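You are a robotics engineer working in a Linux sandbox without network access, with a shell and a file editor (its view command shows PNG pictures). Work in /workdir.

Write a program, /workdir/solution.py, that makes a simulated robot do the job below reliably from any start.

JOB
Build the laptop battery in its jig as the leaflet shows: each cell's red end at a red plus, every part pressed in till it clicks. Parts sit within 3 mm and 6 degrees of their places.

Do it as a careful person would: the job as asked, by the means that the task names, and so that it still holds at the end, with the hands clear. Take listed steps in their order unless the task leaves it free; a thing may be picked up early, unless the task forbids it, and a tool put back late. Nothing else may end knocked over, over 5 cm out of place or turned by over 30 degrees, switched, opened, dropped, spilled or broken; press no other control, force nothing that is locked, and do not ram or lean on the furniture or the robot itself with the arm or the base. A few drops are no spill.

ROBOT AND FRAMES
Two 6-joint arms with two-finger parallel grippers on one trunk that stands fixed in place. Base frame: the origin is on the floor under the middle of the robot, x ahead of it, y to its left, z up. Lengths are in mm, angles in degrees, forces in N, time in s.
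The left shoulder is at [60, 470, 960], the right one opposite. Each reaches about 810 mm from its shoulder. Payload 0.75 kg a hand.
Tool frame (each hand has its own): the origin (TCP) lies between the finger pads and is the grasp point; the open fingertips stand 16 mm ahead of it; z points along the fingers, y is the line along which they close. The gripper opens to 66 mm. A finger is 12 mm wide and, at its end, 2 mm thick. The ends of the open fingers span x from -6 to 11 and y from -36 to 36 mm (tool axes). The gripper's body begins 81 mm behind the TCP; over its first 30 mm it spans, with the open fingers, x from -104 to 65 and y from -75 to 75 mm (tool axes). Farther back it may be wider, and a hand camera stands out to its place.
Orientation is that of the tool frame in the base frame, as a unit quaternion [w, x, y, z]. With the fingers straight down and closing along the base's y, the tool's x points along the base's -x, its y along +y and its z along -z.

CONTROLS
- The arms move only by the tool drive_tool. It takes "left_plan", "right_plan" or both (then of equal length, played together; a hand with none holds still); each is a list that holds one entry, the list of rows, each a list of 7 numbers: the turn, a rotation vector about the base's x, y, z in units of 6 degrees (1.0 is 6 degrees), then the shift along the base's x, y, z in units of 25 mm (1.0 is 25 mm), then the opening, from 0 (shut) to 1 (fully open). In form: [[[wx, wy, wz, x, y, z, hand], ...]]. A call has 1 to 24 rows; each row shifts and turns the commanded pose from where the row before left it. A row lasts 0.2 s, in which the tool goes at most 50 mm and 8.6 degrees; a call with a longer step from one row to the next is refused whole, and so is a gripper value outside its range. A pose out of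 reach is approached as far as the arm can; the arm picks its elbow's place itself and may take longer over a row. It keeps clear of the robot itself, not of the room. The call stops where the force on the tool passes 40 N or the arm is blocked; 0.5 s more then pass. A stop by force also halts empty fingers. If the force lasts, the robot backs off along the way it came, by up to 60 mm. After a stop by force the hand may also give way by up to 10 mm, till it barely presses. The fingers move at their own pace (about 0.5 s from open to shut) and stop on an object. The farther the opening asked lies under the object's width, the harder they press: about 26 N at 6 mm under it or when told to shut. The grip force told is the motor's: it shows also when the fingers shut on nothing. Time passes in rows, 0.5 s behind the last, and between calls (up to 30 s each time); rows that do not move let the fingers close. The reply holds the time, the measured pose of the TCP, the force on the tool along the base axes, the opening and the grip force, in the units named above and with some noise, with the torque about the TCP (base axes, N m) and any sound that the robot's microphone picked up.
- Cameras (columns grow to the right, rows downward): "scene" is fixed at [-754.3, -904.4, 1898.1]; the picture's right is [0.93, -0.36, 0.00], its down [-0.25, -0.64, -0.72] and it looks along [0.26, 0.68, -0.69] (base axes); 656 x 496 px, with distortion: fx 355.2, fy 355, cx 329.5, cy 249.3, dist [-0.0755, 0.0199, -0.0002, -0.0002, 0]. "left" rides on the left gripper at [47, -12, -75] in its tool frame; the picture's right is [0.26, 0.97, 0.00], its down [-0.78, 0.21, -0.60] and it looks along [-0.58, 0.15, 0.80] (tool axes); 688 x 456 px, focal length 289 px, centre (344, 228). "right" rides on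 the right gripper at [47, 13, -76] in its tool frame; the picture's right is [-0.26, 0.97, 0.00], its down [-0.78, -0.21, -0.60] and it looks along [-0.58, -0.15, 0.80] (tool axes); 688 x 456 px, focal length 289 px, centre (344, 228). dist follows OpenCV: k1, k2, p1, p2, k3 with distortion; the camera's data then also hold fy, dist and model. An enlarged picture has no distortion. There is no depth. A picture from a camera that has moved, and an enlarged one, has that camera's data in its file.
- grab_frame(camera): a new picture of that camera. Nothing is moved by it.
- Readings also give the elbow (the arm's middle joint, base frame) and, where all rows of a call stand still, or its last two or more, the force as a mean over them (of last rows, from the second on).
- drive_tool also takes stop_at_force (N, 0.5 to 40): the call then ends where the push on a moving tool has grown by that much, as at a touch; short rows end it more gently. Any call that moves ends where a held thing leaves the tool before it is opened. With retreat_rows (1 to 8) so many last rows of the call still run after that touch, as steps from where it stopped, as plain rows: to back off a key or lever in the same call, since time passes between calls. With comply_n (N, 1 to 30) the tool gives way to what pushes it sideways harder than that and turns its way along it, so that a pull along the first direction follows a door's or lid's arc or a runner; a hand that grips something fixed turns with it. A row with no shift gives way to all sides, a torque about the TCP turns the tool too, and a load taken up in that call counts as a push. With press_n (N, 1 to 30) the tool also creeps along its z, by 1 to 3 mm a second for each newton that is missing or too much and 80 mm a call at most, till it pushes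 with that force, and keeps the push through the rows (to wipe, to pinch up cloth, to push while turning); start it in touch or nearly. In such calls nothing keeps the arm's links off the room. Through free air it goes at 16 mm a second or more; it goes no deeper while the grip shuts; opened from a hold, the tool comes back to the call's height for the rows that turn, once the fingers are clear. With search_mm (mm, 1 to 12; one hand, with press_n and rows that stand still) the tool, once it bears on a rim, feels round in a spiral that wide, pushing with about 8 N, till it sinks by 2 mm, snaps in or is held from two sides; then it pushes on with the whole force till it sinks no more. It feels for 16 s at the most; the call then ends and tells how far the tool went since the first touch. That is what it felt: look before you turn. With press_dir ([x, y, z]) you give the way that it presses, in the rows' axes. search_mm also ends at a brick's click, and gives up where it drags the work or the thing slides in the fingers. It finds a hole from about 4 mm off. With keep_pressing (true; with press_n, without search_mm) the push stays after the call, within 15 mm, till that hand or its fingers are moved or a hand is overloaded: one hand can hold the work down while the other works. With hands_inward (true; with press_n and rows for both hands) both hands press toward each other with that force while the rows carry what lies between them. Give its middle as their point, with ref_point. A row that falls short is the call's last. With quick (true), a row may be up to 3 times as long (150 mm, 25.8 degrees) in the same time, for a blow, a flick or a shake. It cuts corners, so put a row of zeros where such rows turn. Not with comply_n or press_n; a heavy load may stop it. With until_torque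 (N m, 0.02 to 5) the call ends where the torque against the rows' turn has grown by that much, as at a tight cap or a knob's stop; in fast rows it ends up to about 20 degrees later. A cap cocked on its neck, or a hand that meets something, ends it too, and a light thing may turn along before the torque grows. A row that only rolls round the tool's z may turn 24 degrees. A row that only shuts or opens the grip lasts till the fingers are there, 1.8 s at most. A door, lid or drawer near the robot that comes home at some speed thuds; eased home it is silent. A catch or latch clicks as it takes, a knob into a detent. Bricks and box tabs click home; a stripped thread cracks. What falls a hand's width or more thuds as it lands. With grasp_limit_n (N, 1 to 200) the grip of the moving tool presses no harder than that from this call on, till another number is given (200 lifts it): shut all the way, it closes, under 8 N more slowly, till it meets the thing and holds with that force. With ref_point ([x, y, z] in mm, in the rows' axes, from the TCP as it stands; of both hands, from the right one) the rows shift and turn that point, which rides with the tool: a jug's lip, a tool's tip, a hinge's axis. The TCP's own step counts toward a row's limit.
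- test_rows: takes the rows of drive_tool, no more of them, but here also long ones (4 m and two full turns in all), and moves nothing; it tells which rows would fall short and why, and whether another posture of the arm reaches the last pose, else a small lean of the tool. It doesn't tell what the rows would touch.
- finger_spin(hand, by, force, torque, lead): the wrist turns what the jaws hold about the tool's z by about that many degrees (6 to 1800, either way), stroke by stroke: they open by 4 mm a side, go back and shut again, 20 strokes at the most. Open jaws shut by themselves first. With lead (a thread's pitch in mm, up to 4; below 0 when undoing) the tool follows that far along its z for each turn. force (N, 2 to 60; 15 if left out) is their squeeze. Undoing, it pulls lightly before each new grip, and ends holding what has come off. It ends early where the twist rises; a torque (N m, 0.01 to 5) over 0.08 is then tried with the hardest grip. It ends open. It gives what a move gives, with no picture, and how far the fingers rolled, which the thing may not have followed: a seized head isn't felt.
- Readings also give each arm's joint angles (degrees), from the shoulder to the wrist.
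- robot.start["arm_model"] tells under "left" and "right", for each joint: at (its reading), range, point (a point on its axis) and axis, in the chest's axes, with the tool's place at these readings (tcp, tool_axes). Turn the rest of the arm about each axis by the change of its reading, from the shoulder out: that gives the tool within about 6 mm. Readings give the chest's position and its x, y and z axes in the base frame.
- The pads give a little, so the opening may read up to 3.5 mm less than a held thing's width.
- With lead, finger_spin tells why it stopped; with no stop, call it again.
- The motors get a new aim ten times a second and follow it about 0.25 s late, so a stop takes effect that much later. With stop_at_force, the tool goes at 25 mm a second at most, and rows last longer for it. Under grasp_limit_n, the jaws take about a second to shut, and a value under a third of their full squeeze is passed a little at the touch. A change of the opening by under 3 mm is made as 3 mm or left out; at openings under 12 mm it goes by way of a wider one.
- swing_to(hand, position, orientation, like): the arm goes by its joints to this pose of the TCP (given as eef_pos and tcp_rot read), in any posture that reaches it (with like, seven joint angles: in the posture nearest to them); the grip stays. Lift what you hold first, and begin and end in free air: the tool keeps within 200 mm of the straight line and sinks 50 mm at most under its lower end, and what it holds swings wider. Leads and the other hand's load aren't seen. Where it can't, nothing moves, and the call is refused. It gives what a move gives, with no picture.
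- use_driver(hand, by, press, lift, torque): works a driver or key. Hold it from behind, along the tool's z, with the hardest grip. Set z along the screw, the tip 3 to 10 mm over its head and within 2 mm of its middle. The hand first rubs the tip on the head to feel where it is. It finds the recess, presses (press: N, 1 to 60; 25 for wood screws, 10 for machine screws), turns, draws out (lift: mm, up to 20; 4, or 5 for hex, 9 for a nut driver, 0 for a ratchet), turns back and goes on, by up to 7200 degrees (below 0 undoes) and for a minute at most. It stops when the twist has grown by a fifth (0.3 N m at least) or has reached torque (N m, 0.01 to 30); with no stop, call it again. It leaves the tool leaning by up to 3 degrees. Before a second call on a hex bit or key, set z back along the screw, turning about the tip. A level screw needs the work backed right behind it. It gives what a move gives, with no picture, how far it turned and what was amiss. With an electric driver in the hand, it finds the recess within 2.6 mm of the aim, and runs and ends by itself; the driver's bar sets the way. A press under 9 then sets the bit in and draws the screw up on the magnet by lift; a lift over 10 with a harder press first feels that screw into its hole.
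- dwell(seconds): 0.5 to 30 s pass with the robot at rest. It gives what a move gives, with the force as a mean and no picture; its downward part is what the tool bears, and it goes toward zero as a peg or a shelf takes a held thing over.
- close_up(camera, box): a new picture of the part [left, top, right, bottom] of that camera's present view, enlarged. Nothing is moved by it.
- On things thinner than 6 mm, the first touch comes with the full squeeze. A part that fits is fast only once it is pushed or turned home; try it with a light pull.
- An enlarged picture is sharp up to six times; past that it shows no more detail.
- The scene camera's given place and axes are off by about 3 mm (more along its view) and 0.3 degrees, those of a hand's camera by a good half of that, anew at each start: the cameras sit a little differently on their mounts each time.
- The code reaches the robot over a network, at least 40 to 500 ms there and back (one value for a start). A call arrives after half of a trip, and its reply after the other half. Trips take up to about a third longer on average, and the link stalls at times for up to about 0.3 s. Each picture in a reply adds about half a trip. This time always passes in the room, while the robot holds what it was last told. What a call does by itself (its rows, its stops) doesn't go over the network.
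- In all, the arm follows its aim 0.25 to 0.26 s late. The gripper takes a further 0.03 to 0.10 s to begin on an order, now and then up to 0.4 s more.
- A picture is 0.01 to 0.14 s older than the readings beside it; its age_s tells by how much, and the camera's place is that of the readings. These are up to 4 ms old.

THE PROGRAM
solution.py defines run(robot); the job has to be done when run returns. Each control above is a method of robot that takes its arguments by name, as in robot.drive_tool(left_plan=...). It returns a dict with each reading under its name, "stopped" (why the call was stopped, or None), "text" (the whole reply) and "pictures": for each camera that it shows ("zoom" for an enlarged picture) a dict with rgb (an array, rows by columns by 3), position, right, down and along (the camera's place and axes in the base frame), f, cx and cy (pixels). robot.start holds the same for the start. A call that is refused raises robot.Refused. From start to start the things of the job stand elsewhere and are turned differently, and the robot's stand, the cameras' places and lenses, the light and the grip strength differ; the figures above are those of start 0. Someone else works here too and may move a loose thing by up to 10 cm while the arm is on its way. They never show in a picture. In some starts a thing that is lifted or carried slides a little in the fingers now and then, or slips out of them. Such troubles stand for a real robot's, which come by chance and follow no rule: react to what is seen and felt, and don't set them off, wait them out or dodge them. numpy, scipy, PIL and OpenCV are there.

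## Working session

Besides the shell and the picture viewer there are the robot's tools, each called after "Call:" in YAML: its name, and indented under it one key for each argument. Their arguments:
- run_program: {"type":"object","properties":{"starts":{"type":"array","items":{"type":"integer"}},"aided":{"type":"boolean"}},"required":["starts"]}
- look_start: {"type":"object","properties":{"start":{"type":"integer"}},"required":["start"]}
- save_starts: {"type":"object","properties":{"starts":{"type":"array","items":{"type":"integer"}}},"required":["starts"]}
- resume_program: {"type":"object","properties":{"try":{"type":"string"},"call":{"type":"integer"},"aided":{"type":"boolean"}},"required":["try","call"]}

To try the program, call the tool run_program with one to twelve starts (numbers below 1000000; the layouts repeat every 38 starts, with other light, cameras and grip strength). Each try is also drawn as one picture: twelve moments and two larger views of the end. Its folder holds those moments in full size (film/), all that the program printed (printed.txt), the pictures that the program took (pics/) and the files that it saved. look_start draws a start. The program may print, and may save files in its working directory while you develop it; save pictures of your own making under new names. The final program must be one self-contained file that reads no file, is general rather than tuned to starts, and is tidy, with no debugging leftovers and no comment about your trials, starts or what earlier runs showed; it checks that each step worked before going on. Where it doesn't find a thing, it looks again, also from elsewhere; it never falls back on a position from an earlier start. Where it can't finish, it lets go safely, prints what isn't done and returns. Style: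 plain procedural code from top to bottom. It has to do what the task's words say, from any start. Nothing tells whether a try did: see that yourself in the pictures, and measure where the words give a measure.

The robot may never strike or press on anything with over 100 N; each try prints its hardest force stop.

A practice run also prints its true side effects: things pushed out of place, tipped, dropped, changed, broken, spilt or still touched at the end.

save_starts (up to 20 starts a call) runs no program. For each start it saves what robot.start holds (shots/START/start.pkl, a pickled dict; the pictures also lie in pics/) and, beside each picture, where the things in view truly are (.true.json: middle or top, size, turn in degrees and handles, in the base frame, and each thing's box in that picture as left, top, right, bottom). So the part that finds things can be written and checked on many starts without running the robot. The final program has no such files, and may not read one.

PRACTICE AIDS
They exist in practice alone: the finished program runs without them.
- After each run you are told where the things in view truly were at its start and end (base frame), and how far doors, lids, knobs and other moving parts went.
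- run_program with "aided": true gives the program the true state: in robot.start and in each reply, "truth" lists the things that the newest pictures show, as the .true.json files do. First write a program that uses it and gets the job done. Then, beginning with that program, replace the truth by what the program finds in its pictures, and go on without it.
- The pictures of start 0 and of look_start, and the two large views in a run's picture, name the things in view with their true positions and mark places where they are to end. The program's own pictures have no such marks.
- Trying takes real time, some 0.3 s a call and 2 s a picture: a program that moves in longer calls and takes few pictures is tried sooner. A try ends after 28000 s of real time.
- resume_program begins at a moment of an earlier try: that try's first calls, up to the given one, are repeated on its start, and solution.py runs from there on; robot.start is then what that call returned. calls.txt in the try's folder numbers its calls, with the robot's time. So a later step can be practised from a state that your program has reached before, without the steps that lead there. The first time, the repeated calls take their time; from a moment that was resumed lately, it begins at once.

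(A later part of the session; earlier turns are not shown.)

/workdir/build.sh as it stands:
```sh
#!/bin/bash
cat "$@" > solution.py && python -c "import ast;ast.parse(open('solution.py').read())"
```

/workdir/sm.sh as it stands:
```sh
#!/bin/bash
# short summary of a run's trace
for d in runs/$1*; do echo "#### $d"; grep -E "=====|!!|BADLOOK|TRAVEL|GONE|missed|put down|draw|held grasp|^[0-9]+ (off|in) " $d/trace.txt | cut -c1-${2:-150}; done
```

```bash
cd /workdir; sed -i 's/|held grasp|^\[0-9\]+ (off|in) /|^[0-9]+ in [3-9]/; s/BADLOOK|//' sm.sh; cat sm.sh; ./sm.sh 025 130 | grep -v "heard: snap" 
```

```text
#!/bin/bash
# short summary of a run's trace
for d in runs/$1*; do echo "#### $d"; grep -E "=====|!!|TRAVEL|GONE|missed|put down|draw|^[0-9]+ in [3-9]" $d/trace.txt | cut -c1-${2:-150}; done
#### runs/025_start0
106 in 3.1175616950008203
117 ========= controller [22.  0. 12.] cpu 19 t 254.1
198 ========= connector [37.   0.  11.5] cpu 26 t 403.5
254 ========= plate [ -4.5 -35.5  12. ] cpu 32 t 521.7
391 ========= plate [-4.5 35.5 12. ] cpu 45 t 808.5
453 ========= cell [  6.5 -71.   12. ] cpu 55 t 919.8
528 ========= cell [ 6.5  0.  12. ] cpu 65 t 1048.1
593 ========= cell [ 6.5 71.  12. ] cpu 71 t 1146.5
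658 ========= cell [-15.5 -71.   12. ] cpu 80 t 1258.3
735 ========= cell [-15.5   0.   12. ] cpu 93 t 1387.9
799 ========= cell [-15.5  71.   12. ] cpu 100 t 1483.3
855 ========= lid [ 0.   0.  18.5] cpu 104 t 1589.1
#### runs/025_start13
114 ========= controller [22.  0. 12.] cpu 22 t 287.2
190 ========= connector [37.   0.  11.5] cpu 30 t 444.3
240 ========= plate [ -4.5 -35.5  12. ] cpu 36 t 515.4
289 ========= plate [-4.5 35.5 12. ] cpu 42 t 607.2
352 ========= cell [  6.5 -71.   12. ] cpu 52 t 721.1
410 ========= cell [ 6.5  0.  12. ] cpu 62 t 840.4
475 ========= cell [ 6.5 71.  12. ] cpu 72 t 954.0
502 in 3.4957959134685193
527 ========= cell [-15.5 -71.   12. ] cpu 81 t 1058.5
590 ========= cell [-15.5   0.   12. ] cpu 91 t 1182.4
650 ========= cell [-15.5  71.   12. ] cpu 100 t 1287.6
664 draw [-85. 100.   0.] True
667 drawn [ 86.9  270.27   6.25] [ 8.71 -4.05 -2.62]
767 ========= lid [ 0.   0.  18.5] cpu 123 t 1525.4
#### runs/025_start18
147 ========= controller [22.  0. 12.] cpu 35 t 379.1
254 ========= connector [37.   0.  11.5] cpu 54 t 619.3
295 ========= plate [ -4.5 -35.5  12. ] cpu 60 t 707.0
353 in 5.996145320334941
370 in 4.912548745265908
387 in 4.174399598930919
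407 in 4.555948510840507
413 put down [-61.1   59.84  39.26]
461 ========= plate [-4.5 35.5 12. ] cpu 78 t 1025.2
521 ========= cell [  6.5 -71.   12. ] cpu 87 t 1155.2
581 ========= cell [ 6.5  0.  12. ] cpu 97 t 1273.6
646 ========= cell [ 6.5 71.  12. ] cpu 106 t 1390.5
712 ========= cell [-15.5 -71.   12. ] cpu 115 t 1524.2
770 ========= cell [-15.5   0.   12. ] cpu 125 t 1643.8
835 ========= cell [-15.5  71.   12. ] cpu 134 t 1762.1
851 draw [-85.  50.   0.] True
853 drawn [ 84.61 212.94   5.73] [ 9.84 -5.31 -5.16]
876 draw [-85.  50.   0.] True
878 drawn [ 77.61 215.97   6.34] [ 9.65 -5.19 -4.59]
882    TRAVEL lack 2.3 room 19.7 [25.   21.28] left
886    TRAVEL lack 0.0 room 19.6 [23.47 19.65] left
896 draw [-85. 100.   0.] True
899 drawn [ 71.17 269.03   6.72] [ 8.83 -4.47 -5.23]
923 draw [-25.  50.   0.] True
925 drawn [128.07 222.7    6.18] [11.32 -6.35 -4.89]
#### runs/025_start6
171 ========= controller [22.  0. 12.] cpu 31 t 357.6
279 ========= connector [37.   0.  11.5] cpu 41 t 577.4
319 ========= plate [ -4.5 -35.5  12. ] cpu 45 t 633.1
365 ========= plate [-4.5 35.5 12. ] cpu 50 t 700.4
433 ========= cell [  6.5 -71.   12. ] cpu 57 t 823.5
500 ========= cell [ 6.5  0.  12. ] cpu 67 t 941.8
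573 ========= cell [ 6.5 71.  12. ] cpu 77 t 1067.0
649 ========= cell [-15.5 -71.   12. ] cpu 83 t 1198.0
717 ========= cell [-15.5   0.   12. ] cpu 92 t 1323.6
789 ========= cell [-15.5  71.   12. ] cpu 101 t 1452.7
807 draw [ -85. -100.    0.] True
810 drawn [119.49 -55.85   4.1 ] [ 8.61  5.62 -5.1 ]
831 draw [ -85. -100.    0.] True
834 drawn [112.16 -68.66   5.64] [ 8.81  6.22 -4.85]
886 ========= lid [ 0.   0.  18.5] cpu 137 t 1631.0
#### runs/025_start9
130 in 6.197676120959889
150 in 8.680847706459442
222 ========= controller [22.  0. 12.] cpu 34 t 443.7
298 ========= connector [37.   0.  11.5] cpu 41 t 587.4
343 ========= plate [ -4.5 -35.5  12. ] cpu 47 t 651.9
390 ========= plate [-4.5 35.5 12. ] cpu 53 t 738.8
419 in 6.767818547821846
430 in 3.9268562207921693
475 ========= cell [  6.5 -71.   12. ] cpu 70 t 875.8
509 in 7.299519144362123
562 ========= cell [ 6.5  0.  12. ] cpu 85 t 1030.3
604 in 5.0734292472142695
638 ========= cell [ 6.5 71.  12. ] cpu 99 t 1162.7
696 ========= cell [-15.5 -71.   12. ] cpu 108 t 1271.2
753 ========= cell [-15.5   0.   12. ] cpu 117 t 1389.0
766    GONE cell [ 86.64 389.12   1.01] -0.5615907570564466
766    GONE cell [ 73.71 338.43   5.45] -0.4426445550330482
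815 ========= cell [-15.5  71.   12. ] cpu 130 t 1509.2
924 ========= lid [ 0.   0.  18.5] cpu 141 t 1726.8
```

```bash
cd /workdir; grep -n "=====" runs/025_start18/trace.txt | tail -1; awk '/=========/{c++} c>=10' runs/025_start18/trace.txt | cut -c1-200
```

```text
644:835 ========= cell [-15.5  71.   12. ] cpu 134 t 1762.1
835 ========= cell [-15.5  71.   12. ] cpu 134 t 1762.1
837        look l [-38.  38.  81.  42.  38. 136.] share 0.91 seen 437 sur 1.0 [ 0.04  0.04  0.07 -0.01  0.    0.05] 
837    seen lid share 0.99 seen 277 sur 0.5 paint 0.90/0.97 [  0.01   0.19 -23.63 172.11 161.02   6.5 ] true [172, 161, 7] 66.0/0
837 evidence -2.3309412384971546
840        look l [-21.  36.  82. -22.  33.  37.] share 0.93 seen 29 sur 1.0 [-0.01  0.06 -0.03 -0.43  0.05  0.04] BADLOOK
840    seen lid share 0.95 seen 566 sur 0.2 paint 0.94/1.00 [ -0.71   0.33 156.32 172.16 160.85   5.73] true [172, 161, 7] 66.0/0
840 evidence 4.5321471917488765
840 off 443.19759187301713 False False 0
840 PLAN lid [172.16 160.85   5.73] inf r w56 tip[0, -61, -1] a[0.0, 0.7, 0.7]
840 PLAN lid [147.16  60.85   5.73] inf r w56 tip[0, -61, -1] a[0.0, 0.7, 0.7]
840 PLAN lid [147.16 110.85   5.73] inf r w56 tip[0, -61, -1] a[0.0, 0.7, 0.7]
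840 PLAN lid [147.16 160.85   5.73] inf r w56 tip[0, -61, -1] a[0.0, 0.7, 0.7]
840 PLAN lid [147.16 210.85   5.73] inf r w56 tip[0, -61, -1] a[0.0, 0.7, 0.7]
840 PLAN lid [147.16 260.85   5.73] 1.1 l w56 tip[0, 30, -1] a[0.0, -0.3, -1.0]
840 PLAN lid [117.16  60.85   5.73] inf r w56 tip[0, -61, -1] a[0.0, 0.7, 0.7]
840 PLAN lid [117.16 110.85   5.73] inf r w56 tip[0, -61, -1] a[0.0, 0.7, 0.7]
840 PLAN lid [117.16 160.85   5.73] inf r w56 tip[0, -61, -1] a[0.0, 0.7, 0.7]
840 PLAN lid [117.16 210.85   5.73] 1.0 l w56 tip[0, 30, -1] a[0.0, -0.3, -1.0]
840 PLAN lid [117.16 260.85   5.73] 0.4 l w56 tip[0, 29, -3] a[0.0, -0.3, -1.0]
840 PLAN lid [87.16 60.85  5.73] inf r w56 tip[0, -61, -1] a[0.0, 0.7, 0.7]
840 PLAN lid [ 87.16 110.85   5.73] inf r w56 tip[0, -61, -1] a[0.0, 0.7, 0.7]
840 PLAN lid [ 87.16 160.85   5.73] 1.1 l w56 tip[0, 30, 1] a[0.0, -0.0, -1.0]
840 PLAN lid [ 87.16 210.85   5.73] 0.4 l w56 tip[0, 30, 1] a[0.0, -0.3, -1.0]
840 PLAN lid [ 87.16 260.85   5.73] 0.7 l w56 tip[0, -30, 1] a[0.0, -0.5, -0.9]
844        look l [-29.  60.  44.   7.  56.  84.] share 0.86 seen 88 sur 1.6 [-0.    0.07 -0.02 -0.36  0.11  0.41] 
847        settle [ 0.02 -0.55  0.08  1.17  0.71  2.27]
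850        settle [-0.04  0.15 -0.02 -0.3   0.57 -0.53]
851      touch [172.16 160.85  12.23] tip [171.86 161.74  12.96] F [-5.3  2.5  3.7]
851 draw [-85.  50.   0.] True
853 drawn [ 84.61 212.94   5.73] [ 9.84 -5.31 -5.16]
857        look l [-28.  44.  58.   6.  79.  32.] share 0.91 seen 275 sur 1.6 [-0.07  0.07 -0.02 -0.35 -0.34  0.36] 
857    seen lid share 1.00 seen 207 sur 0.0 paint 0.88/0.93 [ -0.    -0.06 -23.95 165.09 164.15   6.32] true [165, 164, 7] 66.0/0
857 evidence -0.9102950983484016
860        look l [-33.  49.  51.  16.  65. 163.] share 0.94 seen 582 sur 2.7 [ 0.13 -0.02  0.04  0.31  0.43 -0.42] 
860    seen lid share 1.00 seen 459 sur 0.0 paint 0.93/1.00 [ -0.26   0.12 155.98 165.18 164.06   6.34] true [165, 164, 7] 66.0/0
860 evidence 3.10093654191084
860 off 442.63769897755367 False False 0
860 PLAN lid [165.18 164.06   6.34] inf r w56 tip[0, -61, -1] a[0.0, 0.7, 0.7]
860 PLAN lid [140.18  64.06   6.34] inf r w56 tip[0, -61, -1] a[0.0, 0.7, 0.7]
860 PLAN lid [140.18 114.06   6.34] inf r w56 tip[0, -61, -1] a[0.0, 0.7, 0.7]
860 PLAN lid [140.18 164.06   6.34] inf r w56 tip[0, -61, -1] a[0.0, 0.7, 0.7]
860 PLAN lid [140.18 214.06   6.34] inf r w56 tip[0, -61, -1] a[0.0, 0.7, 0.7]
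860 PLAN lid [140.18 264.06   6.34] 0.7 l w56 tip[0, 30, -1] a[0.0, -0.3, -1.0]
860 PLAN lid [110.18  64.06   6.34] inf r w56 tip[0, -61, -1] a[0.0, 0.7, 0.7]
860 PLAN lid [110.18 114.06   6.34] inf r w56 tip[0, -61, -1] a[0.0, 0.7, 0.7]
860 PLAN lid [110.18 164.06   6.34] inf r w56 tip[0, -61, -1] a[0.0, 0.7, 0.7]
860 PLAN lid [110.18 214.06   6.34] 0.7 l w56 tip[0, 30, -1] a[0.0, -0.3, -1.0]
860 PLAN lid [110.18 264.06   6.34] 0.4 l w56 tip[0, 30, 1] a[0.0, -0.3, -1.0]
860 PLAN lid [80.18 64.06  6.34] inf r w56 tip[0, -61, -1] a[0.0, 0.7, 0.7]
860 PLAN lid [ 80.18 214.06   6.34] 0.4 l w56 tip[0, 30, 1] a[0.0, -0.3, -1.0]
860 PLAN lid [ 80.18 264.06   6.34] 0.4 l w56 tip[0, 30, 1] a[0.0, -0.3, -1.0]
863        look l [-29.  57.  51.   7.  52.  84.] share 0.91 seen 96 sur 1.6 [-0.    0.07 -0.   -0.31  0.04  0.42] 
866        settle [ 0.48  0.24  0.29 -1.1   2.58 -2.58]
869        settle [-0.44 -0.28 -0.05  2.01  0.37  2.27]
872        settle [-0.49 -0.4  -0.25  1.34 -1.72  3.9 ]
875        settle [ 0.1  -0.18  0.12  0.31  0.35  0.22]
876      touch [165.18 164.06  12.84] tip [165.58 164.71  14.71] F [ 1.6 -1.   4. ]
876 draw [-85.  50.   0.] True
878 drawn [ 77.61 215.97   6.34] [ 9.65 -5.19 -4.59]
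882        look l [-28.  42.  61.   6.  77.  31.] share 0.92 seen 252 sur 1.5 [-0.06  0.07 -0.04 -0.47 -0.22  0.37] 
882    seen lid share 1.00 seen 205 sur 0.0 paint 0.87/0.90 [  0.08  -0.05 -24.52 159.27 166.94   6.53] true [160, 167, 7] 65.0/0
882 evidence -0.8064529446351603
882    TRAVEL lack 2.3 room 19.7 [25.   21.28] left
885        look l [ -11.   51.   57.  -32.   71. -139.] share 0.92 seen 771 sur 4.5 [ 0.16 -0.06  0.08  0.59  0.45 -0.87] 
885    seen lid share 0.99 seen 495 sur 0.0 paint 0.93/0.94 [ -0.11  -0.19 155.47 159.03 166.92   6.72] true [160, 167, 7] 65.0/0
885 evidence 2.7585180072593465
885 off 442.28752481442496 False False 0
885 PLAN lid [159.03 166.92   6.72] inf r w56 tip[0, -61, -1] a[0.0, 0.7, 0.7]
885 PLAN lid [134.03  66.92   6.72] inf r w56 tip[0, -61, -1] a[0.0, 0.7, 0.7]
885 PLAN lid [134.03 116.92   6.72] inf r w56 tip[0, -61, -1] a[0.0, 0.7, 0.7]
885 PLAN lid [134.03 166.92   6.72] inf r w56 tip[0, -61, -1] a[0.0, 0.7, 0.7]
885 PLAN lid [134.03 216.92   6.72] 2.1 l w56 tip[0, 30, 1] a[0.0, -0.0, -1.0]
885 PLAN lid [134.03 266.92   6.72] 0.5 l w56 tip[0, 30, -1] a[0.0, -0.3, -1.0]
885 PLAN lid [104.03 166.92   6.72] 1.9 l w56 tip[0, 30, 1] a[0.0, -0.0, -1.0]
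885 PLAN lid [104.03 266.92   6.72] 0.4 l w56 tip[0, 30, 1] a[0.0, -0.3, -1.0]
885 PLAN lid [ 74.03 266.92   6.72] 0.4 l w56 tip[0, 29, -3] a[0.0, -0.3, -1.0]
886    TRAVEL lack 0.0 room 19.6 [23.47 19.65] left
889        look l [-28.  55.  53.   6.  52. -94.] share 0.99 seen 83 sur 0.7 [-0.05 -0.04  0.02  0.12 -0.22 -0.05] 
892        settle [-0.09 -0.26  0.17  1.83  0.64  2.96]
895        settle [ 0.03  0.01  0.03  0.07 -0.41 -0.12]
896      touch [159.03 166.92  13.22] tip [158.09 167.05  13.17] F [-2.   1.2  4.8]
896 draw [-85. 100.   0.] True
899 drawn [ 71.17 269.03   6.72] [ 8.83 -4.47 -5.23]
903        look l [ -17.   23.   97.   -6.   45. -151.] share 0.92 seen 542 sur 1.3 [ 0.05 -0.02  0.1   0.57  0.06 -0.36] 
903    seen lid share 0.00 seen 0 sur 0.0 paint 0.27/0.13 [  0.     0.   153.65 106.71 107.64   6.5 ] true [156, 171, 7] 66.0/0
906        look l [-28.  22. 100.  18.  43. -17.] share 0.85 seen 191 sur 1.7 [-0.1   0.02 -0.01 -0.08 -0.47  0.48] 
906    seen lid share 1.00 seen 128 sur 0.0 paint 0.62/0.55 [  0.04   1.4  154.58 154.58 171.12   7.28] true [156, 171, 7] 66.0/0
906 evidence 1.0
909        look l [-38.  34.  88.  45.  34. 153.] share 0.93 seen 396 sur 4.8 [ 0.1   0.    0.19  0.77  0.03 -0.24] 
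909    seen lid share 1.00 seen 383 sur 1.1 paint 0.81/0.94 [ -0.3    0.14 155.53 155.91 170.46   6.18] true [156, 171, 7] 66.0/0
909 evidence 3.3767951007743093
909 off 443.9855670954455 False False 0
909 PLAN lid [155.91 170.46   6.18] inf r w56 tip[0, -61, -1] a[0.0, 0.7, 0.7]
909 PLAN lid [130.91  70.46   6.18] inf r w56 tip[0, -61, -1] a[0.0, 0.7, 0.7]
909 PLAN lid [130.91 120.46   6.18] inf r w56 tip[0, -61, -1] a[0.0, 0.7, 0.7]
909 PLAN lid [130.91 170.46   6.18] inf r w56 tip[0, -61, -1] a[0.0, 0.7, 0.7]
909 PLAN lid [130.91 220.46   6.18] 1.5 l w56 tip[0, 30, -1] a[0.0, -0.3, -1.0]
913        look l [-28.  54.  56.   6.  50.  85.] share 0.92 seen 99 sur 1.9 [-0.    0.07 -0.03 -0.43  0.17  0.4 ] 
916        settle [-0.12 -0.08  0.14  0.51  1.08  0.71]
919        settle [ 0.26 -0.13 -0.11  0.92  0.5   1.41]
922        settle [ 0.02 -0.28  0.17  0.41 -0.23  0.16]
923      touch [155.91 170.46  12.68] tip [156.24 170.57  13.57] F [ 2.1 -1.1  3.1]
923 draw [-25.  50.   0.] True
925 drawn [128.07 222.7    6.18] [11.32 -6.35 -4.89]
929        look l [-21.  37.  71.  -4.  56.  23.] share 0.79 seen 135 sur 0.9 [-0.07  0.05 -0.   -0.21 -0.25  0.47] 
929    seen lid share 1.00 seen 233 sur 2.6 paint 0.88/0.93 [  0.     0.15 155.62 151.9  176.44   6.68] true [152, 176, 7] 66.0/0
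929 evidence 1.0
932        look l [-38.  34.  89.  45.  34. 152.] share 0.91 seen 394 sur 4.0 [ 0.1  -0.01  0.16  0.73  0.12 -0.28] 
932    seen lid share 1.00 seen 490 sur 0.1 paint 0.93/1.00 [ -0.15   0.13 155.57 152.19 176.27   6.35] true [152, 176, 7] 66.0/0
932 evidence 3.381496963706847
932 off 447.4626977921092 False False 0
932 PLAN lid [152.19 176.27   6.35] inf r w56 tip[0, -61, -1] a[0.0, 0.7, 0.7]
```

```bash
cd /workdir; for s in 6 13; do awk '/=========/{c++} c>=10' runs/025_start$s/trace.txt | grep -E "seen|draw|touch|off|PLAN.* @|offer" | cut -c1-200; done; sed -n 849,856p runs/025_start18/calls.txt; cat > xe.py <<'E'


import pickle
def trace(*a): pass
def run(robot):
    np.set_printoptions(suppress=True,precision=2,linewidth=200)
    lid=lambda r:[t['centre']+[t['yaw']] for t in r.get('truth',[]) if 'lid' in t['name']]
    print(robot.start['left_eef_pos'],robot.start['left_contact_force'],lid(robot.start))
    for k in range(6):
        rows=[[0,0,0,0,0,0,0]]*(3 if k==0 else 0)+[[0,0,0,-3.5/25,2/25,0,0]]*4
        r=robot.drive_tool(left_plan=[rows],press_n=4,press_dir=[0,0,-1])
        g=robot.grab_frame(camera='left')
        print(r['stopped'],r['left_eef_pos'],r['left_contact_force'],lid(g))
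    print(r['text'])
E
./build.sh src/a*.py src/b*.py xe.py
```

```text
791        look r [  46.   46.   66.  -36.   45. -115.] share 0.86 seen 483 sur 0.7 [ 0.03 -0.03 -0.02  0.2   0.17 -0.22] 
791    seen lid share 0.99 seen 356 sur 0.0 paint 0.89/1.00 [ -0.13   9.93  -2.93 206.58  45.67   4.38] true [207, 46, 5] -93.0/10
794        look r [  33.   58.   33.    4.   69. -149.] share 0.90 seen 518 sur 6.5 [ 0.13 -0.05 -0.08  0.55  0.98 -0.23] 
794    seen lid share 0.99 seen 623 sur 0.0 paint 0.94/1.00 [ -0.18   9.79  -2.95 206.8   45.9    4.1 ] true [207, 46, 5] -93.0/10
794 off 218.15592123427098 False False 0
797        look r [  34.   61.   45.    5.   43. -143.] share 0.97 seen 38 sur 0.1 [-0.02 -0.   -0.02  0.05  0.03 -0.04] BADLOOK
807      touch [211.46  45.08  12.12] tip [211.82  45.84  13.66] F [-11.2  -6.4   3.3]
807 draw [ -85. -100.    0.] True
810 drawn [119.49 -55.85   4.1 ] [ 8.61  5.62 -5.1 ]
814        look r [  37.   30.   86.  -14.   48. -136.] share 0.89 seen 670 sur 1.9 [-0.04 -0.08  0.01  0.4  -0.33 -0.18] 
814    seen lid share 1.00 seen 220 sur 0.0 paint 0.79/0.69 [ 19.83   1.42 175.95 197.28  34.68   7.02] true [198, 35, 6] -93.0/13
816        look r [  42.   53.   44.  -13.   67. -136.] share 0.92 seen 542 sur 2.5 [ 0.07 -0.06 -0.05  0.37  0.5  -0.26] 
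816    seen lid share 0.99 seen 516 sur 0.6 paint 0.88/0.82 [ -0.36  12.4   -2.66 197.94  34.89   5.69] true [198, 35, 6] -93.0/13
818        look r [  18.   60.   39.   36.   70. -150.] share 0.92 seen 490 sur 1.8 [ 0.04 -0.03 -0.09  0.36  0.51 -0.07] 
818    seen lid share 0.98 seen 841 sur 0.0 paint 0.90/0.91 [ -0.41  12.39  -2.63 198.03  35.22   5.64] true [198, 35, 6] -93.0/13
818 off 206.77538964890314 False False 0
821        look r [  36.   63.   40.   -6.   54. -138.] share 0.96 seen 53 sur 0.3 [-0.01 -0.01 -0.03  0.1   0.1  -0.05] 
831      touch [202.71  34.71  13.67] tip [202.12  34.25  15.13] F [-10.2  -7.8   5.4]
831 draw [ -85. -100.    0.] True
834 drawn [112.16 -68.66   5.64] [ 8.81  6.22 -4.85]
838        look r [  37.   27.   90.  -15.   46. -136.] share 0.89 seen 721 sur 0.7 [-0.04 -0.03  0.    0.19 -0.24 -0.08] 
838    seen lid share 0.99 seen 229 sur 0.0 paint 0.83/0.72 [  0.29   0.82 177.15 186.01  22.32   7.48] true [187, 23, 7] -93.0/0
840        look r [  40.   52.   45.  -13.   67. -138.] share 0.93 seen 526 sur 1.4 [-0.01 -0.05 -0.04  0.34  0.22 -0.27] 
840    seen lid share 1.00 seen 448 sur 0.3 paint 0.91/1.00 [ -0.24  -0.46  -2.74 186.49  22.5    6.61] true [187, 23, 7] -93.0/0
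840 off 193.77858238211647 False False 0
845        look r [ 21.  58.  52.  31.  58. 101.] share 0.89 seen 129 sur 0.6 [ 0.03 -0.01  0.    0.19  0.15 -0.05] 
845    pick share 0.93 seen 228 sur 0.6 paint 0.82/0.69 [186.45  22.32   6.49] true [187, 23, 7] -93.0/0
856        look r [ 23.  60.  48.  31.  60. 102.] share 0.91 seen 123 sur 1.2 [ 0.05  0.03 -0.   -0.05  0.18  0.2 ] 
856    held first_grasp share 1.00 seen 251 sur 0.4 paint 0.80/0.60 w 55.4 d [ 0.23  0.33 -0.15] [ 0.24 -0.15 -0.54] at [182.7   21.89  29.41] true [183, 22, 29] -92.0/0
859        look r [ 30.  29. 108.  46.  34.  84.] share 0.95 seen 133 sur 0.3 [-0.02 -0.02 -0.   -0.02 -0.06 -0.14] 
859    held first_grasp share 0.99 seen 251 sur 0.5 paint 0.76/0.53 w 55.4 d [ 0.14  0.39 -0.16] [ 0.34 -0.1  -0.66] at [-3.64  2.45 40.53] true [-4, 3, 40] -90.0/0
859        shell share 0.92 seen 66 sur 0.0 [-0.   -0.    0.01 -0.14 -0.02  0.  ]
876        look r [ 30.  32. 107.  48.  32.  80.] share 0.96 seen 114 sur 0.8 [-0.02 -0.03 -0.03  0.18 -0.   -0.03] 
876    held first_grasp share 0.98 seen 251 sur 0.5 paint 0.75/0.50 w 55.4 d [ 0.18  0.85 -0.14] [ 0.43 -0.14 -0.81] at [ 1.07  0.29 20.2 ] true [1, 1, 20] -90.0/0
886        look r [35. 21. 99. 19. 48. 24.] share 0.88 seen 447 sur 0.7 [-0.01  0.    0.04  0.07 -0.18  0.1 ] 
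886    seen lid share 0.96 seen 277 sur 0.8 paint 0.79/0.62 [-0.05  0.09  0.08  0.56  0.15 18.61] true [1, 0, 19] -90.0/0
886 off 0.16319272719716588 True True 0
652        look l [-38.  41.  65.   9.  60. 117.] share 0.92 seen 747 sur 4.7 [-0.14  0.08  0.01 -0.33 -0.62  0.28] 
652    seen lid share 0.99 seen 240 sur 1.3 paint 0.89/0.91 [   1.1     0.74 -137.31  172.88  171.83    6.56] true [173, 172, 7] 133.0/0
654        look l [-21.  53.  42. -21.  78. 122.] share 0.88 seen 647 sur 2.5 [-0.11  0.09 -0.01 -0.3  -0.36  0.87] 
654    seen lid share 1.00 seen 553 sur 0.1 paint 0.94/0.97 [   0.31    0.37 -137.32  172.89  171.84    6.25] true [173, 172, 7] 133.0/0
654 off 386.5238182904321 False False 0
654 PLAN lid [172.89 171.84   6.25] 8.3 l w56 tip[0, -14, -3] a[0.0, 0.3, -1.0] | r w56 tip[0, 12, 3] a[0.0, -0.7, 0.7] @[-107, -69, 95] | l w56 tip[0, -30, 1] a[0.0, -0.5, -0.9] @[-90, 120, 65]
657        look l [-25.  55.  55. -24.  56. 123.] share 0.96 seen 68 sur 1.6 [ 0.01  0.08  0.01 -0.12 -0.1   0.46] 
664      touch [169.07 168.72  13.56] tip [169.35 168.68  14.49] F [-0.3 -1.   3.2]
664 draw [-85. 100.   0.] True
667 drawn [ 86.9  270.27   6.25] [ 8.71 -4.05 -2.62]
671        look l [-20.  19. 104. -15.  41. 147.] share 0.88 seen 531 sur 3.1 [-0.02  0.11 -0.06 -0.91  0.06  0.33] 
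671    seen lid share 0.99 seen 294 sur 1.5 paint 0.90/1.00 [   0.71    0.5  -137.29  156.31  189.36    6.07] true [156, 190, 7] 133.0/0
674        look l [-37.  37.  74.   9.  56. 116.] share 0.91 seen 729 sur 3.4 [-0.07  0.11 -0.02 -0.63 -0.23  0.2 ] 
674    seen lid share 0.99 seen 546 sur 0.0 paint 0.93/1.00 [   0.79    0.6  -137.35  156.32  189.39    6.23] true [156, 190, 7] 133.0/0
674 off 400.10000393637125 False False 0
674 PLAN lid [156.32 189.39   6.23] 8.4 l w56 tip[0, 0, -1] a[0.0, 0.3, -1.0] | r w56 tip[0, 27, 3] a[0.0, -0.7, 0.7] @[-107, -69, 95] | l w56 tip[0, -30, 1] a[0.0, -0.5, -0.9] @[-90, 120, 65]
676        look l [-37.  36.  74.   9.  56. 116.] share 0.91 seen 738 sur 1.6 [-0.02  0.01  0.04  0.13 -0.13 -0.05] 
676    seen lid share 1.00 seen 238 sur 0.0 paint 0.88/0.88 [   0.79    0.51 -137.41  156.48  189.24    6.55] true [156, 190, 7] 133.0/0
678        look l [-20.  47.  55. -22.  72. 125.] share 0.89 seen 676 sur 2.1 [-0.09  0.09 -0.02 -0.42 -0.28  0.7 ] 
678    seen lid share 1.00 seen 558 sur 0.0 paint 0.93/0.97 [   0.49    0.38 -137.41  156.39  189.35    6.37] true [156, 190, 7] 133.0/0
678 off 400.18214471154675 False False 0
678 PLAN lid [156.39 189.35   6.37] 8.4 l w56 tip[0, 0, -1] a[0.0, 0.3, -1.0] | r w56 tip[0, 27, 3] a[0.0, -0.7, 0.7] @[-107, -68, 95] | l w56 tip[0, -30, 1] a[0.0, -0.5, -0.9] @[-90, 120, 65]
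681        look l [-28.  48.  65. -10.  53.  22.] share 1.00 seen 23 sur 0.2 [-0.01  0.02  0.02 -0.04 -0.05  0.02] BADLOOK
681    pick share 1.00 seen 283 sur 0.2 paint 0.72/0.64 [156.44 189.16   6.6 ] true [156, 190, 7] 133.0/0
689        look l [-28.  51.  61.  -9.  54.  22.] share 1.00 seen 13 sur 0.1 [-0.01  0.01  0.01 -0.02 -0.03  0.01] BADLOOK
689    held first_grasp share 0.99 seen 280 sur 0.6 paint 0.62/0.63 w 55.4 d [ 0.86 -0.02 -0.25] [-0.61 -0.    0.  ] at [156.28 188.88  34.52] true [156, 189, 35] 133.0/0
689 PLAN lid [156.28 188.88  34.52] 8.2 l w56 tip[0, 1, 0] a[-0.0, 0.3, -1.0] | r w56 tip[0, -27, 3] a[0.0, 0.7, 0.7] @[-107, -68, 65] | l w56 tip[0, 29, -3] a[0.0, -0.3, -1.0] @[-89, -60, 95]
693        look l [ -52.   46.   84.  -84.   42. -116.] share 1.00 seen 9 sur 0.1 [ 0.   -0.01  0.01  0.08  0.01  0.02] BADLOOK
693    held first_grasp share 0.53 seen 278 sur 3.1 paint 0.28/0.58 w 55.1 d [1.31 0.08 1.81] [0.09 0.36 0.38] at [-112.24  -70.08   66.46] true [-116, -72, 61] -45.0/52
693    held grasp share 0.99 seen 276 sur 4.5 paint 0.59/0.68 w 55.1 d [  0.67 -19.72  -0.51] [-3.81 -0.04  4.97] at [-115.49  -71.45   61.56] true [-116, -72, 61] -45.0/52
697        look r [  16.   54.  112.   93.   98. -125.] share 0.89 seen 539 sur 7.1 [-0.28  0.01 -0.09  0.51 -0.23 -0.76] 
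697    offer share 0.98 seen 130 sur 0.4 paint 0.01/0.45 [ 0.37  0.15 -0.09 -0.04 -0.1  -0.83] [-115.71  -72.35   61.05] true [-116, -72, 61] -45.0/52
699        look r [  21.   53.  113.   99.   96. -125.] share 0.91 seen 502 sur 1.5 [-0.04  0.03 -0.01 -0.1  -0.06 -0.33] 
699    offer share 0.99 seen 130 sur 0.3 paint 0.41/0.42 [ 0.26  0.08 -0.12 -0.17  0.04 -0.8 ] [-115.89  -72.27   61.  ] true [-116, -72, 61] -45.0/52
714        look r [  24.   52.  112.  102.   94. -124.] share 0.91 seen 453 sur 1.2 [-0.03 -0.06 -0.01  0.13 -0.03  0.14] 
714    held first_grasp share 1.00 seen 99 sur 1.2 paint 0.52/0.55 w 55.4 d [ 0.4  -0.36  0.52] [ 0.68 -0.06 -0.26] at [-115.74  -71.44   61.17] true [-115, -72, 61] -45.0/52
714 PLAN lid [-115.74  -71.44   61.17] 4.3 r w56 tip[0, -29, 3] a[-0.0, 0.7, 0.7] | l w56 tip[0, 29, -3] a[0.0, -0.3, -1.0] @[-89, -59, 95]
716        look r [  24.   49.  104.   99.   94. -111.] share 0.94 seen 546 sur 2.3 [-0.1   0.   -0.04  0.17 -0.27 -0.36] 
716    held first_grasp share 0.97 seen 99 sur 1.2 paint 0.44/0.55 w 55.4 d [ 0.4  -0.33  0.52] [ 0.69 -0.06 -0.27] at [-88.58 -60.82  96.03] true [-88, -61, 96] -40.0/53
721        look l [ -47.   33.  108. -110.   42.   88.] share 0.95 seen 321 sur 1.6 [-0.12 -0.04  0.03 -0.02 -0.32  0.27] 
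721    offer share 0.99 seen 323 sur 0.3 paint 0.43/0.24 [-0.07 -0.22 -0.02  0.04 -0.45  0.57] [-88.09 -60.63  96.64] true [-88, -61, 96] -40.0/53
723        look l [ -49.   36.  102. -111.   40.   88.] share 0.95 seen 273 sur 0.5 [-0.03 -0.03  0.03  0.03 -0.01  0.13] 
723    offer share 0.97 seen 350 sur 0.2 paint 0.14/0.17 [-0.09 -0.25  0.05  0.08 -0.5   0.44] [-88.01 -60.73  96.55] true [-88, -61, 96] -40.0/53
734        look l [ -51.   40.   98. -112.   39.   87.] share 0.93 seen 147 sur 0.1 [-0.01  0.    0.02 -0.06  0.04 -0.03] 
734    held first_grasp share 0.99 seen 361 sur 0.5 paint 0.51/0.60 w 55.6 d [-0.46 -0.03  0.09] [-0.65  0.1  -0.06] at [-88.2  -61.05  96.7 ] true [-88, -61, 97] -40.0/53
737        look l [-48.  50.  62. -16.  58.  48.] share 0.96 seen 144 sur 1.9 [-0.13  0.02 -0.    0.06 -0.2   0.15] 
737    held first_grasp share 0.99 seen 361 sur 0.5 paint 0.52/0.52 w 55.6 d [-0.33 -0.08  0.09] [-0.68  0.06 -0.07] at [-1.42 -0.07 39.59] true [-1, 0, 40] -90.0/0
737        shell share 0.00 seen 0 sur 0.0 [0. 0. 0. 0. 0. 0.]
754        look l [-48.  52.  62. -16.  55.  48.] share 0.94 seen 252 sur 0.5 [-0.01  0.   -0.04 -0.02 -0.04 -0.11] 
754    held first_grasp share 0.98 seen 361 sur 0.5 paint 0.56/0.52 w 55.6 d [-0.34 -0.05  0.09] [-0.67  0.06 -0.06] at [-0.01 -0.4  20.41] true [0, 0, 20] -90.0/1
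767        look r [  53.   27.   89.   -3.   48. -144.] share 0.99 seen 249 sur 2.0 [ 0.11 -0.01  0.05 -0.03  0.48  0.23] 
767    seen lid share 1.00 seen 245 sur 0.3 paint 0.78/0.59 [-0.11 -0.08  0.26 -0.17  0.02 18.78] true [0, 0, 19] -90.0/0
767 off 0.0 True True 0
849 1808.0 s swing_to
850 1813.0 s drive_tool
851 1814.2 s swing_to
852 1816.3 s drive_tool
853 1821.6 s drive_tool
854 1822.0 s grab_frame
855 1828.4 s drive_tool
856 1829.5 s drive_tool
```

Call:
resume_program:
  try: "025_start18"
  call: 851
  aided: true

```text
start 18: the program ran to its end; ended at 1827 s after 12 calls; force stops 0; side effects: pack board is still touched; picture: runs/026_start18/film.png
truly, at the start (base frame, mm): controller board middle [589.0, -260.0, 750.0], turned -31.0 degrees; battery connector middle [380.0, -267.0, 753.0], turned -98.0 degrees; contact plate middle [428.0, -153.0, 757.0], turned -90.0 degrees; contact plate middle [428.0, -203.0, 757.0], turned -90.0 degrees; battery cell middle [396.0, 283.0, 757.0], turned -145.0 degrees; battery cell middle [468.0, 292.0, 757.0], turned 90.0 degrees; battery cell middle [522.0, 387.0, 749.0], turned 106.0 degrees; battery cell middle [371.0, 188.0, 757.0], turned 50.0 degrees; battery cell middle [468.0, 202.0, 757.0], turned -90.0 degrees; battery cell middle [518.0, 202.0, 757.0], turned -90.0 degrees; battery lid middle [640.0, 183.0, 755.0], turned 66.0 degrees; battery shell middle [477.0, 22.0, 758.0], turned -90.0 degrees; battery parts board middle [513.0, 22.0, 748.0], turned -90.0 degrees
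truly, at the end (base frame, mm): controller board middle [483.0, 25.0, 760.0], turned 91.0 degrees; battery connector middle [498.0, 25.0, 760.0], turned -88.0 degrees; contact plate middle [456.0, 60.0, 760.0], turned -88.0 degrees; battery cell middle [446.0, 24.0, 760.0], turned -89.0 degrees; battery cell middle [444.0, 95.0, 760.0], turned -89.0 degrees; battery cell middle [466.0, 95.0, 760.0], turned -89.0 degrees; battery cell middle [469.0, -46.0, 760.0], turned -89.0 degrees; battery cell middle [468.0, 24.0, 760.0], turned -89.0 degrees; battery lid middle [623.0, 191.0, 755.0], turned 67.0 degrees; battery shell middle [470.0, 25.0, 758.0], turned -89.0 degrees; battery parts board middle [506.0, 25.0, 748.0], turned -89.0 degrees; battery leaflet middle [844.0, 67.0, 873.0], turned -87.0 degrees
[543.0, 228.5, 791.7] [1.7, -1.0, -5.4] [[633.0, 186.0, 755.0, 66.0]]
None [531.1, 234.1, 775.3] [8.8, -5.9, -4.1] [[633.0, 186.0, 755.0, 66.0]]
None [516.9, 241.8, 765.0] [8.3, -4.4, -5.5] [[633.0, 186.0, 755.0, 66.0]]
None [507.3, 246.5, 761.7] [8.4, -5.1, -1.2] [[633.0, 186.0, 755.0, 66.0]]
None [503.0, 247.9, 761.8] [14.8, -7.9, 1.7] [[633.0, 186.0, 755.0, 66.0]]
None [498.4, 248.0, 761.7] [22.2, -13.1, 0.7] [[631.0, 187.0, 755.0, 66.0]]
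None [488.4, 250.6, 761.8] [24.1, -14.5, 4.9] [[623.0, 191.0, 755.0, 67.0]]
time_s: 1826.3
left_eef_pos: [488.4, 250.6, 761.8]
left_tcp_rot: [0.172, 0.836, 0.501, 0.142]
left_contact_force: [24.1, -14.5, 4.9]
left_moment: [0.1, -0.06, -0.04]
left_width: 0.0
left_grip_force: 24.0
left_joint angles: [28.8, 32.8, 0.0, 109.7, -19.3, 12.7, -71.4]
left_elbow: [245.8, 367.0, 1180.1]
right_eef_pos: [319.9, -490.8, 981.2]
right_tcp_rot: [0.004, 0.28, 0.96, 0.004]
right_contact_force: [4.8, 1.4, 0.1]
right_moment: [0.05, -0.07, -0.09]
right_width: 66.1
right_grip_force: 0.1
right_joint angles: [-4.8, -16.7, 0.0, 122.8, 0.4, 73.4, 27.5]
right_elbow: [31.1, -468.2, 1264.0]
left joints allow a turn about the tool's z of: [100.0, -250.0]
chest position: [0.2, -0.2, 960.1]
chest axes: [[1.0, 0.0, -0.0003], [0.0, 1.0, 0.0003], [0.0003, -0.0003, 1.0]]
```

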